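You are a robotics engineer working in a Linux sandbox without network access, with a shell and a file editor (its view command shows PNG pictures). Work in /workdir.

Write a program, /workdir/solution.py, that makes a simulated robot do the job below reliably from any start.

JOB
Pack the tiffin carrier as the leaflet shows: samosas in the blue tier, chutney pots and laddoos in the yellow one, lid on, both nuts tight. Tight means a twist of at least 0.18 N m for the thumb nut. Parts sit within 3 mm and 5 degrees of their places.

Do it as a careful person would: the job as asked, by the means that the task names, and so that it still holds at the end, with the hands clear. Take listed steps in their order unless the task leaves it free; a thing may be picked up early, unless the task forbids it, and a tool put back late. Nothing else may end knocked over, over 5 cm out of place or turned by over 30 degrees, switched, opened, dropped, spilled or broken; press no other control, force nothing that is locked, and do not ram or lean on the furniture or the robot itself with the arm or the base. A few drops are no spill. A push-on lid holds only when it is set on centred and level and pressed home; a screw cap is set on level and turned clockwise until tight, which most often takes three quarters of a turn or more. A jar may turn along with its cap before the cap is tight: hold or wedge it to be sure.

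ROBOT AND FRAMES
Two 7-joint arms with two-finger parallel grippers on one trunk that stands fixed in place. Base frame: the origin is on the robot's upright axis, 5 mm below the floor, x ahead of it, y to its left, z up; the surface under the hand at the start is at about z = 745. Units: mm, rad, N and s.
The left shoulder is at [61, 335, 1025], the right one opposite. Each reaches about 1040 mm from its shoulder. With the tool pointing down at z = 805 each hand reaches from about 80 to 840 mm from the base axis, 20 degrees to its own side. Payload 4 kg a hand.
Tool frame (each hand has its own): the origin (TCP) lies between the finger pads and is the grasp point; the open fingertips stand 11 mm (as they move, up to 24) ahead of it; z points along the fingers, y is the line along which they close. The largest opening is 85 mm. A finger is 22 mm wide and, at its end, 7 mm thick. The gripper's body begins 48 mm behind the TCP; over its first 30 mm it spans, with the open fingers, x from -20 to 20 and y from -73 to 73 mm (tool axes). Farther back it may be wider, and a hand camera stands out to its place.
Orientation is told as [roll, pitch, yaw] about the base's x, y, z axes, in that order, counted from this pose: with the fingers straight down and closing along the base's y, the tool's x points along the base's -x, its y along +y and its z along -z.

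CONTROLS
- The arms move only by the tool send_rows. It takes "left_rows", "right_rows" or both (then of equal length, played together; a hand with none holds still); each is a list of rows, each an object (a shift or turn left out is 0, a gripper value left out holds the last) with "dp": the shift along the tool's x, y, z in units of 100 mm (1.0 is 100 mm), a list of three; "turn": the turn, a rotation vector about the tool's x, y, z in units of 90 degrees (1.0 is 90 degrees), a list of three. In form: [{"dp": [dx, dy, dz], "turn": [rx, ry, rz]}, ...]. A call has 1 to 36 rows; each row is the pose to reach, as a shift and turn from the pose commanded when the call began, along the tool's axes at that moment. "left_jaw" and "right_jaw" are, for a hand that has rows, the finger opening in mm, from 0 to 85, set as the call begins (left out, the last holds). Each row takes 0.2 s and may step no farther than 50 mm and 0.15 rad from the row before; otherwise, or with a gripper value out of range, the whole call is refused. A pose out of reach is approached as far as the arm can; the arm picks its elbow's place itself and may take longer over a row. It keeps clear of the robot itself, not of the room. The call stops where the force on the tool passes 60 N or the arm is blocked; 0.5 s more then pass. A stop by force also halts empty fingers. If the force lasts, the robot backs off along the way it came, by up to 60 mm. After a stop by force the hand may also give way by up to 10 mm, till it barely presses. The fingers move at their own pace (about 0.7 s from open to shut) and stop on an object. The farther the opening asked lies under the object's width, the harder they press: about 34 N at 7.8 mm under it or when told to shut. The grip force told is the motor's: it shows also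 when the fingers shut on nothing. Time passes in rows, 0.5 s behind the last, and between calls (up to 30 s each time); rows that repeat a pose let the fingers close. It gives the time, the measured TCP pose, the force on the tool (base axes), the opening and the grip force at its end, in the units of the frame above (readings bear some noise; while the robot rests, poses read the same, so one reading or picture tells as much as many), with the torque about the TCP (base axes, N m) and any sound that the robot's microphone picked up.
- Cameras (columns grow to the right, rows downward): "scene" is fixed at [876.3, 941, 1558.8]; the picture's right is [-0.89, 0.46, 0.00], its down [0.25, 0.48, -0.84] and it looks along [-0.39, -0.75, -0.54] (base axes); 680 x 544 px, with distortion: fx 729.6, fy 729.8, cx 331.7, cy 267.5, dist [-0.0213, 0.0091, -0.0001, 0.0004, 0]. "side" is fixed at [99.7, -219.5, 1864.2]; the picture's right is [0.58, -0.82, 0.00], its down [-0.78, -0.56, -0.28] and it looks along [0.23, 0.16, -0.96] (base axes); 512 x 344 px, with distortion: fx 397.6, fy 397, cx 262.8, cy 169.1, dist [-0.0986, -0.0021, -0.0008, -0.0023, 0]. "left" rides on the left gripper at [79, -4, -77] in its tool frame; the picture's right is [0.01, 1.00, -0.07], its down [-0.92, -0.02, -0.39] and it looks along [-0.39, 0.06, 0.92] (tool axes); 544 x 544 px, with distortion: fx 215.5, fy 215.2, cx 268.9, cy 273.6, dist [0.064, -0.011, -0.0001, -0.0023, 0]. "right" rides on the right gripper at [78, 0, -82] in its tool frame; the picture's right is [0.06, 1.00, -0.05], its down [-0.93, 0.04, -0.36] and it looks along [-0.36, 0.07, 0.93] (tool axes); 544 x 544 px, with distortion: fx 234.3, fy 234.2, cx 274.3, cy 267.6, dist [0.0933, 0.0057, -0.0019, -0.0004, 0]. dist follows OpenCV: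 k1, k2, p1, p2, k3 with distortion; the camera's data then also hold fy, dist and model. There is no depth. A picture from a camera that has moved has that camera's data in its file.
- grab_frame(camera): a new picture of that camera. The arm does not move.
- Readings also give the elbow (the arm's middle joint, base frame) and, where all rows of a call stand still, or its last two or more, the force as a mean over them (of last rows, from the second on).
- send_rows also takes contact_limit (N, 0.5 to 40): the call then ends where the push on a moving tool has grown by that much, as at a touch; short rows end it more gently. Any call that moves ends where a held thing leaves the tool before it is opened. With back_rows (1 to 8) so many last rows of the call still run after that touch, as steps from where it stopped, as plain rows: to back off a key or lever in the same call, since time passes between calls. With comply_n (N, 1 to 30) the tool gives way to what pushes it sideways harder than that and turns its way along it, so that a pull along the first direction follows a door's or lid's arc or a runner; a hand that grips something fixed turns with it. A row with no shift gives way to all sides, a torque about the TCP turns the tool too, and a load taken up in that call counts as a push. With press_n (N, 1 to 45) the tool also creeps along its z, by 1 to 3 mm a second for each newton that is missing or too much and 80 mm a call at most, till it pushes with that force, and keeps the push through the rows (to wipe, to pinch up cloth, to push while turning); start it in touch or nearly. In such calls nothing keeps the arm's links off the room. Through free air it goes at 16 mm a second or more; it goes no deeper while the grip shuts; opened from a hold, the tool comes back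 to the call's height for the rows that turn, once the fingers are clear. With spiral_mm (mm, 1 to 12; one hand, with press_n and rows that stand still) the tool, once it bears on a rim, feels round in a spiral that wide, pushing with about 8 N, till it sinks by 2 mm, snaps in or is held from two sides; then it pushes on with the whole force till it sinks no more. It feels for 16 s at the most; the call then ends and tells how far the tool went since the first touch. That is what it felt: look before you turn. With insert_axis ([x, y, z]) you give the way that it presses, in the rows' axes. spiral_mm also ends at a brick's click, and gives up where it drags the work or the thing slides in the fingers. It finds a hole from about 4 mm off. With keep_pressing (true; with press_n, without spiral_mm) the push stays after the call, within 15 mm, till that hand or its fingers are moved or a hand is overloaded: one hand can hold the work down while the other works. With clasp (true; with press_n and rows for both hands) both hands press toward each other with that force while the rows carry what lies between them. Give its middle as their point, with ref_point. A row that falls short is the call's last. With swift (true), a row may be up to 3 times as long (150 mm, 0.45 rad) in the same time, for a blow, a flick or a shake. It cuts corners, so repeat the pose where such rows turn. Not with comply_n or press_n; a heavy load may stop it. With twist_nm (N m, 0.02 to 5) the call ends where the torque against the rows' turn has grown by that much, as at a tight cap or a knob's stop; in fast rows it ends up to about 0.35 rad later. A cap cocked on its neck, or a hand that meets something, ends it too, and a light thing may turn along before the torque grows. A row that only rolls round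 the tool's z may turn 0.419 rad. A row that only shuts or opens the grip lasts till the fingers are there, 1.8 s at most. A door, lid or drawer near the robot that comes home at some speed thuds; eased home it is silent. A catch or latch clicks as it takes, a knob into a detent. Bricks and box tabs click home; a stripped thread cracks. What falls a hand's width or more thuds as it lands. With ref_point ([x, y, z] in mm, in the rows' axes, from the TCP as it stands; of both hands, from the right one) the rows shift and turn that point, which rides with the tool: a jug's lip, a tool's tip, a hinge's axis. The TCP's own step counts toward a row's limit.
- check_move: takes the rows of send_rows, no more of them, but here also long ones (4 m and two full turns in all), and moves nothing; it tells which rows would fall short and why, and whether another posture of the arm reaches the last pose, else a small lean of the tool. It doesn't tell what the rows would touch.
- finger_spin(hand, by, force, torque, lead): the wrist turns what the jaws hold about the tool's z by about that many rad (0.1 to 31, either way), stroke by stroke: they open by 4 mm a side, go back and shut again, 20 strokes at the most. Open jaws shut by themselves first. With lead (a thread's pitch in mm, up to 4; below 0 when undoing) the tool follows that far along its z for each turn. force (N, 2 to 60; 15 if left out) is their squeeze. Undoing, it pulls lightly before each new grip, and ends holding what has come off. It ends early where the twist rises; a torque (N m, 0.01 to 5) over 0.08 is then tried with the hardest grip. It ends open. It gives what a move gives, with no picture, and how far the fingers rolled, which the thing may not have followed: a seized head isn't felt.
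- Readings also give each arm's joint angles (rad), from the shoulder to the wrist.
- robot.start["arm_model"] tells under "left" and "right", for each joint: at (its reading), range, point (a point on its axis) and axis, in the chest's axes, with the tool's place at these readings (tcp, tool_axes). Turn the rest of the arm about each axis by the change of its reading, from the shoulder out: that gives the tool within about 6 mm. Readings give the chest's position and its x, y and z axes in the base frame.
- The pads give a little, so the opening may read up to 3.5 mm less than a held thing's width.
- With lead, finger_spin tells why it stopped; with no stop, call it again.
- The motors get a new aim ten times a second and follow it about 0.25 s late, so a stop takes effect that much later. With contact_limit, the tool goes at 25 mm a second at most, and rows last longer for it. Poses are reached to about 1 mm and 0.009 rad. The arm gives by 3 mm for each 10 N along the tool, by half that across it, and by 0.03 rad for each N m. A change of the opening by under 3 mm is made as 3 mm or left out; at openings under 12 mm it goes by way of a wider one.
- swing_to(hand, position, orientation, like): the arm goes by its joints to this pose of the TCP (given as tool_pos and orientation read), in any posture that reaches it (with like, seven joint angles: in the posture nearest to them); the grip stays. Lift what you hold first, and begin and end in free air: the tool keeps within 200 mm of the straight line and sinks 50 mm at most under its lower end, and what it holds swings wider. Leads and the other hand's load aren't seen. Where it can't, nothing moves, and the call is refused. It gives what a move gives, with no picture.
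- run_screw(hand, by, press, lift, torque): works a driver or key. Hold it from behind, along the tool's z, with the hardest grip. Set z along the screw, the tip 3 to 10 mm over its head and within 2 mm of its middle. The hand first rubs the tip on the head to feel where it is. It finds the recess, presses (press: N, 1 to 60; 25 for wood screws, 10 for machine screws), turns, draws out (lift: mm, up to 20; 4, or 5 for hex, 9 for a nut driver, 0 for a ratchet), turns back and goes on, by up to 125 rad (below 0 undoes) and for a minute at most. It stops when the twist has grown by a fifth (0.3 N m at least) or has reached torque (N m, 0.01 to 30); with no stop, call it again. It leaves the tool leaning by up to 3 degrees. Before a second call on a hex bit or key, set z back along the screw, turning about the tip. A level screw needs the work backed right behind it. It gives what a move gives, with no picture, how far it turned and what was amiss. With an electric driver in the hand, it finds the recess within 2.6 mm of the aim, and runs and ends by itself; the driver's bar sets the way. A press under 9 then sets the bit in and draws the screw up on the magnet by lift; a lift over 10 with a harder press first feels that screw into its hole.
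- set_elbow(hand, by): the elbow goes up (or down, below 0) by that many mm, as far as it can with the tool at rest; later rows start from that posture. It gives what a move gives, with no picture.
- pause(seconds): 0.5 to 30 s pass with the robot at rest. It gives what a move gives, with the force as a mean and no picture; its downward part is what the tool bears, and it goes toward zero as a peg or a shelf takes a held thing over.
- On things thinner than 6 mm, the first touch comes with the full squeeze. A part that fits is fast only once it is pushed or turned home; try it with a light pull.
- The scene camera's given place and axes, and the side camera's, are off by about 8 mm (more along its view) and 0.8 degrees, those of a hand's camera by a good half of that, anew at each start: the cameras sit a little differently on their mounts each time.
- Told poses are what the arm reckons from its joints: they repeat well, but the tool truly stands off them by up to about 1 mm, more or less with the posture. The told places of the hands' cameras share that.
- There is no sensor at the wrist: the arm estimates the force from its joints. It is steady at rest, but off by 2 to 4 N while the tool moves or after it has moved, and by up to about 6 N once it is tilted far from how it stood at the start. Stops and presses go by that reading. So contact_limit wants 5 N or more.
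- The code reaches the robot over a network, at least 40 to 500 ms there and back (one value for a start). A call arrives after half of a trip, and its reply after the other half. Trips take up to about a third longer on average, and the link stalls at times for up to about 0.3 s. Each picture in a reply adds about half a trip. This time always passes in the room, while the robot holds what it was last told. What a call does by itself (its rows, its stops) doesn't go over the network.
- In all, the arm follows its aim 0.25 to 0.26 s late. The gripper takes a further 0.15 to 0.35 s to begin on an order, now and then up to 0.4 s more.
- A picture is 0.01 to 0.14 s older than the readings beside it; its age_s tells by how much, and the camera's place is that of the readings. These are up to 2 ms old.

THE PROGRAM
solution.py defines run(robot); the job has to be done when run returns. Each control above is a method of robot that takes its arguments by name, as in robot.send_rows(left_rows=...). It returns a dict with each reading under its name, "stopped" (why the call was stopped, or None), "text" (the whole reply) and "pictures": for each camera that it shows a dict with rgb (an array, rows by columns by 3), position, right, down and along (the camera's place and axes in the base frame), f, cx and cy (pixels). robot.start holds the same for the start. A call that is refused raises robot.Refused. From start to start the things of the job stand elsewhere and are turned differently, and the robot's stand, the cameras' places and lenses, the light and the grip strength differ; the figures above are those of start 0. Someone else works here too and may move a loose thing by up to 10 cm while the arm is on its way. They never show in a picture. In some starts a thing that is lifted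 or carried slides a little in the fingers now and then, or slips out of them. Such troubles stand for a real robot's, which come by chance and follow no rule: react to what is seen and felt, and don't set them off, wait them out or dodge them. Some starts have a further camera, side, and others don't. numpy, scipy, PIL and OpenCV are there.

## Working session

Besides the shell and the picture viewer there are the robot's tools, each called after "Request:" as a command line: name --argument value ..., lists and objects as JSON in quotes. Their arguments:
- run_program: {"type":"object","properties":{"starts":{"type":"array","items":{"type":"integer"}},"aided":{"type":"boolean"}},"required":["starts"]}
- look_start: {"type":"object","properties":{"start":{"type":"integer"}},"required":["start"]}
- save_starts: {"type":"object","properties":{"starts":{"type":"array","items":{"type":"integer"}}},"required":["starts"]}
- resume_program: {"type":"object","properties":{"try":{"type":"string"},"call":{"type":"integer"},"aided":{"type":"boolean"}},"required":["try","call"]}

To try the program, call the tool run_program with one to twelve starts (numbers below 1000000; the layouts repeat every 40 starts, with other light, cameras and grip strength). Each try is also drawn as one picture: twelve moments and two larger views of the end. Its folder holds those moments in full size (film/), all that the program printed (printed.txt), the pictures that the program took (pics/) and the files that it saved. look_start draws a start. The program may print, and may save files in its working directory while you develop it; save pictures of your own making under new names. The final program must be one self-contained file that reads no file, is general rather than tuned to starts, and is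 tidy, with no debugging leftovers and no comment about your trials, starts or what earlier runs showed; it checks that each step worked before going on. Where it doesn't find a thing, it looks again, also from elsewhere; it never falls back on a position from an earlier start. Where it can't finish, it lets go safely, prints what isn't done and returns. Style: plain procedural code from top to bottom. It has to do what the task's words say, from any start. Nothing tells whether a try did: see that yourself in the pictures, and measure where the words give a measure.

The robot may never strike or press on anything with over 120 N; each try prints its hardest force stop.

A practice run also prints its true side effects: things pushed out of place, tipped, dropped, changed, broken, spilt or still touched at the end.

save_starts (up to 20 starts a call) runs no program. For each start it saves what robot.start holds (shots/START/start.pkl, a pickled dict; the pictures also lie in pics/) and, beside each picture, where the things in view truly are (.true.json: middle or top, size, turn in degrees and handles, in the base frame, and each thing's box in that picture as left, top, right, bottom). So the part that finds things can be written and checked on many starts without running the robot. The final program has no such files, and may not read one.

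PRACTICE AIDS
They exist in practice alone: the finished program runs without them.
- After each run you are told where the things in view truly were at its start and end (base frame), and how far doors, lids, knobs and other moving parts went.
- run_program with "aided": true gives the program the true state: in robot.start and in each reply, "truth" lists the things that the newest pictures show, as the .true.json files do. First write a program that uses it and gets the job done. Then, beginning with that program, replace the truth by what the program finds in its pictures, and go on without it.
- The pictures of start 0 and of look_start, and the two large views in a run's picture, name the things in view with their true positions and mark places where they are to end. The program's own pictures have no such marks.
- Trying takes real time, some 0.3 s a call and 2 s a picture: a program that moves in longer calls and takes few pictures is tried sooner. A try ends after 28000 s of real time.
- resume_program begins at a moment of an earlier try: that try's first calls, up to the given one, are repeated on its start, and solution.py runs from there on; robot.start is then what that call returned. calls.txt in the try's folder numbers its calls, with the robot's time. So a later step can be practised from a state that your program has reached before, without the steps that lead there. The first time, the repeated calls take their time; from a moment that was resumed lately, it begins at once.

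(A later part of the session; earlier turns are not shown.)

```bash
cd /workdir && wc -l src/*.py && cat mk.sh && cat src/f_job.py
```

```text
   69 src/a_head.py
  150 src/b_shapes.py
  416 src/c_vision.py
  310 src/d_motion.py
  227 src/e_plan.py
  525 src/f_job.py
  128 src/g_nuts.py
   44 src/h_run.py
  106 src/z_debug.py
 1975 total
#!/bin/sh
cd /workdir
if [ "$1" = final ]; then cat src/[a-y]_*.py > solution.py; else cat src/[a-y]_*.py $1 src/z_debug.py > solution.py; fi
python3 -m py_compile solution.py


# ---------------------------------------------------------------- taking and setting down

TWO_VIEWS = ((0.1, -0.28), (0.1, 0.28))


def holds(hand, grip):
    """Whether the thing is in the hand: a firm grip is felt, a light one is checked in a picture."""
    if grip.name not in DELICATE:
        return squeeze(hand) > 3 and max(1.5, grip.width - 6) < opening(hand) < grip.width + 6
    fit_in_hand(hand, [picture(hand)])
    return state.held.score > 0.4


def mean_squeeze(hand, count):
    forces = []
    for _ in range(count):
        send(hand, [state.aim[hand]])
        forces.append(squeeze(hand))
    return np.mean(forces)


def close_lightly(hand, jaw):
    """Closes to an opening by the shortest stroke that the jaws make. Gives their force."""
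    set_jaw(hand, jaw + 3.4)
    set_jaw(hand, jaw)
    return mean_squeeze(hand, 4)


def lift_gently(hand, width):
    """Closes farther and farther till a delicate thing stays gripped just off the ground. Gives the pose of closing.

    Asked for a millimetre less than a thing's width, the jaws would crush it. They land up to half a millimetre off
    what is asked, so each opening is tried till they land on its tight side.
    """
    needed = 0.45
    for jaw in width - np.arange(0.25, 2, 0.15):
        for _ in range(12):
            force = close_lightly(hand, jaw)
            if not 0.15 < force < min(0.9, 0.45 + opening(hand) - jaw):
                break
        if force > 0.25:
            pose = measured(hand)
            move_by(hand, 6 * UP, step=6)
            if mean_squeeze(hand, 7) > needed:
                return pose
            move_by(hand, -6 * UP, step=2)
            needed = max(needed - 0.06, 0.27)
        if force > 1.3:
            break
    return None


def close_on(hand, grip):
    """Shuts the jaws, as hard as the thing bears. Gives the tool's pose in which they met it, or None."""
    if grip.name in DELICATE:
        return lift_gently(hand, grip.width)
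    set_jaw(hand, grip.width - 4 if grip.name == "nut" else 0)
    return measured(hand) if holds(hand, grip) else None


def pick_up(thing, way):
    """Looks at a thing once more and takes it. Tells whether it is in the hand."""
    hand, grip = way.hand, way.grip
    local_p, local_R = (grip.p - middle(thing)) @ thing.R, thing.R.T @ grip.R
    sides = sorted((-0.42, 0.42), key=lambda s: abs(apart(view_place(thing.p, grip.R, 0.05, s), SHOULDER[hand]) - 450))
    slopes = [(0.1, 0.6 * s) for s in sides] if thing.kind in LARGE else [(0.05, sides[0])]
    pics = pictures_of(hand, middle(thing), slopes, grip.R)
    above = grip.p - grip.R[:, 2] * (75 if thing.kind == "frame" else 55)
    if not travel(hand, above, grip.R, grip.take):
        return False
    pics.append(picture(hand))
    if not locate(thing, pics) or agreement(thing, pics[-1:], 2) < 0.4:
        if not locate(thing, pics[-1:]) and not locate(thing, look_round(hand, thing.p)):
            forget(thing)
        return False
    check_neighbours(thing, pics)
    p, R = middle(thing) + thing.R @ local_p, thing.R @ local_R
    if norm(p - grip.p) > 6 or norm(rotation_vector(R @ grip.R.T)) > 0.09 or clearance(p, R, grip.width, grip.take, obstacles(thing, p)) < -1:
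        return False
    move(hand, p - 32 * R[:, 2], R)
    if move(hand, p, step=3.5, contact_limit=6):
        blocked = norm(measured(hand)[0] - p) > 4
        move_by(hand, -R[:, 2] * (40 if blocked else 1.5))
        if blocked:
            return False
    closed = close_on(hand, grip)
    if closed is not None:
        offset = (p - closed[0]) @ closed[1] * [0 if grip.name == "cross" else 1, 0, 1]
        state.held, state.in_hand = thing, ((thing.p - p) @ R + offset, R.T @ thing.R)
        if tilt(thing) < 0.05 and lowest(thing) < state.board + 3:
            state.vacated = [make_place(make_thing("board", thing.p, thing.R), (0, 0, 0), yaw=0.0)] * (thing.kind in LARGE)
        levelling = -lean_of(thing.R[:, 2]) * (thing.kind in LARGE and tilt(thing) < 0.2)
        move(hand, state.aim[hand][0] + 30 * UP, rotation(levelling) @ state.aim[hand][1], step=8)
        return still_held(hand, grip)
    set_jaw(hand, grip.take)
    move_by(hand, -R[:, 2] * 40)
    return False


def look_round(hand, p):
    """Wide pictures of the surroundings of a place."""
    pics = []
    for amount in (1.5, 3.0, 4.5):
        outward = (p - SHOULDER[hand]) * [1, 1, 0]
        q = SHOULDER[hand] + outward * np.clip(norm(outward), 260, 620) / norm(outward)
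        q[2] = cruise_height() + 50
        if travel(hand, q, wound(hand, q, amount)):
            pics.append(picture(hand))
    return pics


def still_held(hand, grip):
    """Whether the thing is still in the hand. If it has slipped out, looks for it below."""
    thing = state.held
    p, R = follow_hand(hand)
    if holds(hand, grip):
        return True
    state.held = None
    move(hand, np.r_[p[:2], max(p[2], cruise_height())], jaw=grip.take)
    find_fallen(hand, thing)
    return False


def find_fallen(hand, thing):
    """Looks round the place where a thing was lost, on the board and on the carrier; forgets it if it isn't there."""
    state.fallen.add(thing.kind)
    pics = look_round(hand, thing.p)
    for height in (0, 25, 50, 75, 95):
        thing.p[2] = state.board + height
        if locate(thing, pics):
            thing.packed = in_place(thing)
            return
    forget(thing)
    detect_leaning(thing.kind, pics)


def fit_in_hand(hand, pics):
    """Measures how the held thing sits in the fingers; the last picture is from the present pose."""
    thing = state.held
    p, R = follow_hand(hand)
    views = [SimpleNamespace(**{**vars(pics[-1]), "image": pic.image}) for pic in pics]
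    steady, slid = (make_thing(thing.kind, thing.p, thing.R) for _ in range(2))
    fit([steady], views, (2.5, 1.5, 1, 1), shift=(1, 1, 0.1), tipping=0.02 if thing.kind in LARGE else 1e-4, turning=0.02)
    fit([slid], views, (10, 7, 4, 2.5, 1.5, 1), shift=(5, 5, 1), tipping=1e-4 if thing.kind == "laddoo" else 0.03, turning=0.1)
    steady.score, slid.score = (agreement(t, views, 0.8) for t in (steady, slid))
    best = slid if slid.score > max(steady.score + 0.15, 0.55) else steady
    thing.p, thing.R, thing.score = best.p, best.R, best.score
    state.in_hand = (thing.p - p) @ R, R.T @ thing.R
    return best is steady


def follow_hand(hand):
    """Updates the held thing's pose from the tool's, which it gives."""
    p, R = measured(hand)
    state.held.p, state.held.R = p + R @ state.in_hand[0], R @ state.in_hand[1]
    return p, R


def tool_at_place(way):
    """The tool's pose that has the held thing in its place."""
    offset, axes = state.in_hand
    place, R = way.place, way.R
    lean = lean_of(R @ axes[:, 2])
    if norm(lean) < 0.4:
        R = rotation(-lean) @ R
    if place.yaw is not None:
        R = spin(wrap(bearing(place.anchor.R[:, 0]) + place.yaw - bearing(R @ axes[:, 0]), SHAPES[state.held.kind].period)) @ R
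    placed = make_thing(state.held.kind, at(place.anchor, place.local), R @ axes)
    return placed.p - R @ offset + (placed.p[2] - lowest(placed)) * UP, R


def let_go(hand, grip):
    p, R = follow_hand(hand)
    state.held = None
    set_jaw(hand, grip.release)
    move_by(hand, -R[:, 2] * 24, step=8)


def set_down(way):
    """Sets the held thing on the board. Tells whether it was held until then."""
    hand, thing = way.hand, state.held
    p, R = tool_at_place(way)
    if not travel(hand, p + 45 * UP, R) and holds(hand, way.grip):
        travel(hand, p + 45 * UP, R)
    if not still_held(hand, way.grip):
        return False
    fit_in_hand(hand, [picture(hand)])
    p, R = tool_at_place(way)
    if not move(hand, p + 4 * UP, R, step=5, contact_limit=7):
        move(hand, p, step=1, contact_limit=5)
    let_go(hand, way.grip)
    if not locate(thing, pictures_of(hand, middle(thing), TWO_VIEWS, tool_axes(yaw_and_lean(R)[0]))):
        find_fallen(hand, thing)
    return True


def height_above(hand, p):
    return measured(hand)[0][2] - p[2]


def feel_in(way, p, R, entry):
    """Lowers a part over the rods, trying round about where it comes to rest on their tips.

    entry is how far above its place it would come to rest then. Tells whether it went in.
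    """
    hand = way.hand
    lever = ROD_SPAN if state.held.kind in LARGE else 0.0
    for attempt in range(14):
        offset = 0.8 * np.sqrt(attempt) * heading(2.4 * attempt)
        twist = 0.006 * (0, 0, 1, -1)[attempt % 4] * (attempt > 5)
        settle(hand, p + offset + (entry + 4) * UP, spin(twist) @ R, lever)
        move_by(hand, -(height_above(hand, p) - entry + 5) * UP, step=1, contact_limit=5)
        if not holds(hand, way.grip):
            return False
        if height_above(hand, p) < entry - 3.2:
            if entry > 12:
                move_by(hand, -(height_above(hand, p) - 4) * UP, step=3, contact_limit=9)
            move_by(hand, -(height_above(hand, p) + 1.5) * UP, step=1, contact_limit=6)
            if height_above(hand, p) < 5.5:
                return True
        move_by(hand, (entry + 5 - height_above(hand, p)) * UP, step=6)
    return False


def put_into_carrier(way):
    """Brings the held thing to its place in the carrier. Tells whether it was let go there."""
    hand, thing = way.hand, state.held
    top = state.stack[-1]
    large = thing.kind in LARGE
    pics = pictures_of(hand, middle(top), [(-0.2, 0)] if large else TWO_VIEWS, way.R)
    if not still_held(hand, way.grip) or not pics:
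        return False
    fit_in_hand(hand, pics)
    blank_out(pics[-1], at(thing, np.vstack([SHAPES[thing.kind].parts[0][0], SHAPES[thing.kind].surface]) * [1.03, 1.03, 1]))
    for pic in pics:
        pic.free = pics[-1].free
    if not (agreement(top, pics, 2, details=False) > 0.4 if large else locate_carrier(pics)):
        state.carrier_lost = True
        return False
    entry = state.scale * {"samosa": 13, "laddoo": 13, "pot": 8.9, "nut": 7.8}.get(
        thing.kind, ROD_TOP - SEAT.get(thing.kind, 0) - EAR_UNDERSIDE.get(thing.kind, 0))
    p, R = tool_at_place(way)
    there = travel(hand, p + (entry + 12) * UP, R)
    if not still_held(hand, way.grip) or not there:
        return False
    p, R = tool_at_place(way)
    if thing.kind in DELICATE:
        p = p + min(drop_height(p, R, way.grip, obstacles(thing, p)), 14) * UP
        settle(hand, p + 11 * UP, R, 20)
        move_by(hand, -height_above(hand, p) * UP, step=1.5, contact_limit=5)
    elif not feel_in(way, p, R, entry):
        still_held(hand, way.grip)
        return False
    let_go(hand, way.grip)
    if thing.kind in SOFT:
        thing.p[2] = at(top, TIER_FLOOR * UP)[2]
    return True


def nudge(thing, way):
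    """Slides food that lies in its quarter into its exact place. Tells whether it is there."""
    hand = way.hand
    if not travel(hand, way.p + 30 * UP, way.R, way.width + 6):
        return False
    if agreement(thing, [picture(hand)], 2) > 0.4:
        settle(hand, way.p + 9 * UP, way.R, 20)
        if not move_by(hand, -height_above(hand, way.p) * UP, step=1.5, contact_limit=5):
            for jaw in way.width - np.arange(0, 8, 0.3):
                force = close_lightly(hand, jaw)
                if force > 0.4 or (force > 0.15 and opening(hand) > jaw + 0.65):
                    break
            for gain in (1.0, 0.8, 0.6):
                move(hand, state.aim[hand][0] + gain * (way.goal[0] - measured(hand)[0]), way.goal[1], step=1)
            set_jaw(hand, opening(hand) + 4)
        move_by(hand, 24 * UP, step=6)
    inspect(hand)
    return thing.packed


def push(thing, way):
    """Pushes food that can't be gripped in its tier towards its place. Tells whether it is there."""
    hand = way.hand
    if not travel(hand, way.p + 35 * UP, way.R, 0):
        return False
    if not move(hand, way.p, step=2, contact_limit=5):
        move_by(hand, way.shift, step=1.5, contact_limit=5)
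        move_by(hand, -2 * way.shift / norm(way.shift))
    move_by(hand, 35 * UP, step=6)
    inspect(hand)
    return thing.packed


def shift_aside(thing, places):
    """Moves a thing to one of these places on the board. Tells whether it is there."""
    way = plan(thing, places)
    return way is not None and pick_up(thing, way) and set_down(way)


# ---------------------------------------------------------------- the steps of the job

LEAFLET = {"blue": "the blue tier on the frame", "samosa": "the samosas in the blue tier",
           "yellow": "the yellow tier on the blue one", "pot": "the chutney pots in the yellow tier",
           "laddoo": "the laddoos in the yellow tier", "lid": "the lid on", "nut": "the nuts on their rods"}


def places_for(kind):
    """Where the leaflet shows such things."""
    if kind in LARGE:
        return [make_place(the("frame"), SEAT[kind] * UP, yaw=0.0)]
    if kind == "nut":
        return [make_place(the("frame"), (side * ROD_SPAN, 0, SEAT["nut"] + 6)) for side in (-1, 1)]
    angles = np.radians({"samosa": (45, 135, 225, 315), "pot": (45, 225), "laddoo": (135, 315)}[kind])
    points = [QUARTER_RADIUS[kind] * heading(a) + TIER_FLOOR * UP for a in angles]
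    if kind == "samosa":
        return [make_place(the("blue"), p, yaw=a) for p, a in zip(points, angles)]
    return [make_place(the("yellow"), p, closing=a + np.pi / 2) for p, a in zip(points, angles)]


def off_place(thing, place):
    return norm(thing.p - at(place.anchor, place.local))


def sits_in(thing, place):
    """Whether a thing is in its place, within the job's limits less a margin for measuring."""
    error = thing.p - at(place.anchor, place.local)
    turn = 0 if place.yaw is None else wrap(bearing(thing.R[:, 0]) - bearing(place.anchor.R[:, 0]) - place.yaw,
                                            SHAPES[thing.kind].period)
    share = np.clip(0.5 + 0.1 * (thing.tries + thing.packed), 0.6, 1.0)
    low, high = {"nut": (-9, 6), "laddoo": (-3.5, 2.4 * share)}.get(thing.kind, (-3.5, 3.5))
    angle = max(abs(turn), 0.7 * tilt(thing))
    return norm(error[:2]) < 3 * share and low < error[2] < high and angle < np.radians(5) * share


def in_place(thing):
    """Whether a small thing sits in one of its places on the carrier as it now stands."""
    due = bool(state.stack) and thing.kind in CONTENTS[state.stack[-1].kind]
    return due and any(sits_in(thing, place) for place in places_for(thing.kind))


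def look_at_carrier(hand, R=None):
    """Takes close pictures of the carrier and finds it in them; searches if it is gone. Gives the pictures."""
    for attempt in range(3):
        before = state.stack[-1].p
        pics = pictures_of(hand, middle(state.stack[-1]), TWO_VIEWS, R)
        if locate_carrier(pics):
            if apart(before, state.stack[-1].p) < 15:
                state.carrier_lost = False
                return pics
        elif not locate_carrier(look_round(hand, before)):
            locate_carrier(survey("left") + survey("right"))
    return []


def inspect_part(hand, part):
    """Looks whether a tier or the lid sits in its place, and notes it if so."""
    pics = pictures_of(hand, middle(part), TWO_VIEWS)
    if locate(part, pics):
        frame = make_thing("frame", np.r_[part.p[:2], the("frame").p[2]], spin(bearing(part.R[:, 0])))
        on_the_rods = apart(frame.p, the("frame").p) < 8 and abs(frame.R[:, 0] @ the("frame").R[:, 1]) < 0.08
        if on_the_rods and sits_in(part, make_place(frame, SEAT[part.kind] * UP, 0.0)):
            part.packed, part.R = True, frame.R
            state.stack.append(part)
            locate_carrier(pics)


def inspect(hand, R=None):
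    """Looks into the carrier and notes which of the things in view sit in their places. Tells whether it was seen."""
    pics = look_at_carrier(hand, R)
    for thing in [t for t in state.things if t.kind in CONTENTS[state.stack[-1].kind] and apart(t.p, the("frame").p) < 100]:
        if locate(thing, pics):
            thing.packed = in_place(thing)
        elif pics and (not thing.packed or (thing.kind in SOFT and agreement(thing, pics, 2) < 0.3)):
            thing.packed = False
            find_fallen(hand, thing)
    return bool(pics)


def nearest_hand(thing):
    return min(HANDS, key=lambda hand: apart(SHOULDER[hand], thing.p))


def check_lie(thing):
    """Looks closely at food that may lie on the wrong face: a laddoo that stands too high, or a pot after a fall."""
    if thing.kind == "laddoo" and (tilt(thing) > 0.05 or not -2.5 < off_floor(thing) < 1.3):
        pics = views_round(thing)
        if locate(thing, pics):
            find_lie(thing, pics)
    if thing.kind == "pot" and "pot" in state.fallen:
        pics = views_round(thing)
        if locate(thing, pics):
            find_pot_lid(thing, pics)


def open_steps():
    """The kinds of things that are still to be packed, in the leaflet's order."""
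    return [kind for kind in LEAFLET if sum(t.packed for t in state.things if t.kind == kind) < COUNT[kind]]


def pack(kind):
    """Puts things of a kind into their places till all are there or an earlier step needs mending. False if it is stuck."""
    state.setbacks = 0
    dead_ends = []
    for _ in range(4 * COUNT[kind] + 14):
        if state.carrier_lost:
            look_at_carrier(nearest_hand(the("frame")))
        if open_steps()[:1] != [kind]:
            return True
        loose = [t for t in state.things if t.kind == kind and not t.packed]
        if not loose:
            unseen = missing(kind)
            if not search(kind) and missing(kind) == unseen:
                return False
            continue
        loose.sort(key=lambda t: apart(t.p, the("frame").p))
        thing = loose[state.setbacks // 4 % len(loose)]
        state.setbacks = 0 if advance(thing, dead_ends) else state.setbacks + 1
        if state.setbacks % 4 == 3 and apart(thing.p, the("frame").p) > 100:
            state.doubted.append(thing)
            forget(thing)
            search(kind)
    return False


def advance(thing, dead_ends):
    """Packs a thing, or else sets it down nearer upright or within better reach. Tells whether that worked."""
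    check_lie(thing)
    others = [t for t in state.things if t.kind == thing.kind and t is not thing]
    places = [place for place in places_for(thing.kind) if all(off_place(t, place) > 25 for t in others)]
    distance = apart(thing.p, the("frame").p)
    if in_carrier(thing):
        return mend(thing, places)
    if thing.kind in LARGE and (distance < 140 or tilt(thing) > 0.2):
        if distance < 8:
            inspect_part(nearest_hand(thing), thing)
        return thing.packed or shift_aside(thing, free_spots(thing) + state.vacated)
    if tilt(thing) < 0.08:
        way = plan(thing, places)
        if way is not None:
            return carry_in(thing, way)
        dead_ends.append(thing.p)
    return shift_aside(thing, free_spots(thing, avoid=dead_ends))


def mend(thing, places):
    """Deals with food that lies amiss in its tier: slides it, takes it out again or pushes it. Tells whether that worked."""
    place = min(places, key=lambda place: off_place(thing, place))
    if thing.kind in SOFT and off_place(thing, place) < 14 and tilt(thing) < 0.2 and abs(off_floor(thing)) < 4:
        way = plan_nudge(thing, place)
        if way is not None:
            thing.tries += 1
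            return nudge(thing, way)
    way = plan(thing, free_spots(thing))
    if way is None and thing.kind == "laddoo":
        ball = turned(thing, -lean_of(thing.R[:, 2]))
        thing.p, thing.R = ball.p, ball.R
        way = plan(thing, free_spots(thing))
    if way is not None and state.setbacks % 4 < 3:
        return pick_up(thing, way) and set_down(way)
    way = plan_push(thing, place)
    return way is not None and push(thing, way)


def carry_in(thing, way):
    """Takes a thing, puts it into the carrier and checks it there. If it won't go in, sets it down again.

    Before a tier or the lid covers food, that is checked once more.
    """
    if thing.kind in LARGE and not (inspect(way.hand, way.R) and open_steps()[0] == thing.kind):
        return False
    origin = thing.p.copy()
    if not pick_up(thing, way):
        return False
    if put_into_carrier(way):
        thing.tries += 1
        if thing.kind in LARGE:
            inspect_part(way.hand, thing)
        else:
            inspect(way.hand)
    elif state.held is not None:
        way.place, way.R = make_place(make_thing("board", origin, np.eye(3)), (0, 0, 0)), way.grip.R
        set_down(way)
    return thing.packed


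def handy(frame, limit):
    """Whether both hands reach all over the frame, and each has a rod on its own side."""
    rods = sorted(at(frame, [(-ROD_SPAN, 0, 0), (ROD_SPAN, 0, 0)]), key=lambda p: -p[1])
    return (stretch(frame.p) < limit and abs(frame.R[0, 0]) < 0.6
            and all(apart(rod, SHOULDER[hand]) < limit + 25 for rod, hand in zip(rods, HANDS)))


def in_the_way(frame):
    """The things that a frame in this pose, with the tiers on it, would touch or nearly touch."""
    edge = at(frame, np.vstack([lathe([(TIER_RADIUS, 0), (45, 0), (15, 0)], sides=24), box((-97, 97), (-9, 9), (0,))]))
    return [t for t in state.things if t.kind != "frame" and apart(t.p, frame.p) < 230 and distance_to(t, edge).min() < 10]


def set_up_frame():
    """Makes sure that the frame stands where both hands can work on it; moves it no more than it must."""
    state.setbacks = 0
    for _ in range(12):
        if missing("frame") and not search("frame"):
            return False
        frame = the("frame")
        if handy(frame, 655):
            frame.packed = True
            state.stack = [frame]
            return True
        yaw = bearing(frame.R[:, 0])
        least = np.clip(wrap(yaw - np.pi / 2, np.pi), -0.5, 0.5)
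        options = [make_thing("frame", p, spin(np.pi / 2 + a)) for p in board_grid(20) for a in (least, -0.5, 0, 0.5)]
        options = [(goal, in_the_way(goal)) for goal in options if handy(goal, 642)]
        if not options:
            return False
        goal, blockers = min(options, key=lambda o: apart(o[0].p, frame.p) + 30 * abs(wrap(bearing(o[0].R[:, 0]) - yaw, np.pi))
                             + sum(500 if t.kind in LARGE else 70 for t in o[1]))
        if blockers:
            thing = blockers[state.setbacks % len(blockers)]
            done = shift_aside(thing, free_spots(thing, [goal]))
        else:
            done = shift_aside(frame, [spot_on_board(goal.p, bearing(goal.R[:, 0]))])
        state.setbacks = 0 if done else state.setbacks + 1
    return False
```

```bash
cd /workdir && cat src/h_run.py && cat src/a_head.py
```

```text
# ---------------------------------------------------------------- the job

def do_job():
    """Takes the leaflet's steps in their order, going back to one that has come undone."""
    first_look()
    if not set_up_frame():
        return
    for _ in range(24):
        if not open_steps():
            state.tight = tighten_nuts()
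        if not open_steps() or not pack(open_steps()[0]):
            return


def clear_hands():
    """Lowers what a hand may still hold until it rests, lets go and takes the hands away."""
    for hand in HANDS:
        state.aim[hand] = measured(hand)
        if hand not in state.resting:
            if state.held is not None:
                follow_hand(hand)
                move_by(hand, (state.board - 8 - lowest(state.held)) * UP, step=3, contact_limit=5)
                state.held = None
            set_jaw(hand, opening(hand) + 10)
            move_by(hand, -30 * state.aim[hand][1][:, 2], step=8)
    for hand in HANDS:
        park(hand)


def run(robot):
    state.__dict__.clear()
    state.__dict__.update(robot=robot, reading=robot.start, resting=set(), white={}, scale=1.02, board=750.0,
                          correction={hand: np.zeros((4, 3)) for hand in HANDS}, things=[], doubted=[], stack=[], vacated=[], fallen=set(),
                          held=None, setbacks=0, carrier_lost=False, tight=False, random=np.random.default_rng(0))
    state.aim = {hand: measured(hand) for hand in HANDS}
    for task in (do_job, clear_hands):
        try:
            task()
        except (robot.Refused, ValueError, LookupError, StopIteration, cv2.error) as error:
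            print("The work was broken off:", repr(error))
    to_do = [LEAFLET[kind] for kind in open_steps()] + ["both nuts tight"] * (not state.tight)
    print("Not done: " + "; ".join(to_do) if to_do else "The tiffin carrier is packed and both nuts are tight.")
"""Packs the tiffin carrier: blue tier, samosas, yellow tier, pots, laddoos, lid, nuts.

Lengths are in mm and angles in rad. The parts' shapes are given at a nominal size; their true
size, their places and the height of the board are measured with the hand cameras.
A thing's pose is the middle of its underside (p) and its axes (R).
"""
from itertools import product
from types import SimpleNamespace

import cv2
import numpy as np
from scipy.spatial.transform import Rotation

HANDS = ("left", "right")
SIDE = {"left": 1, "right": -1}
OTHER = {"left": "right", "right": "left"}
SHOULDER = {hand: np.array([60.0, 330.0 * SIDE[hand], 1025.0]) for hand in HANDS}
UP = np.array([0.0, 0.0, 1.0])
FINGERS_DOWN = np.diag([-1.0, 1.0, -1.0])
CAMERA_MOUNT = np.array([80.0, 0.0, -79.0])
UPPER_ARM, FOREARM, HAND_LENGTH = 421.0, 314.0, 309.5

state = SimpleNamespace()


# ---------------------------------------------------------------- geometry

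def norm(v):
    return np.linalg.norm(v, axis=-1)


def heading(angle):
    return np.array([np.cos(angle), np.sin(angle), 0.0])


def bearing(v):
    return np.arctan2(v[1], v[0])


def wrap(angle, period=2 * np.pi):
    return (angle + period / 2) % period - period / 2


def rotation(vector):
    return cv2.Rodrigues(np.asarray(vector, float))[0]


def rotation_vector(R):
    return Rotation.from_matrix(R).as_rotvec()


def spin(angle):
    return rotation(angle * UP)


def lean_of(axis):
    """The rotation vector that tips the vertical onto this axis."""
    return heading(bearing(axis) + np.pi / 2) * np.arctan2(norm(axis[:2]), axis[2])


def tool_axes(yaw, lean=(0, 0, 0)):
    """The axes of a tool that points down, leans by a rotation vector and is then turned by yaw."""
    return spin(yaw) @ rotation(lean) @ FINGERS_DOWN


def yaw_and_lean(R):
    lean = lean_of(-R[:, 2])
    yaw = bearing(rotation(-lean) @ -R[:, 0])
    return yaw, spin(-yaw) @ lean
```

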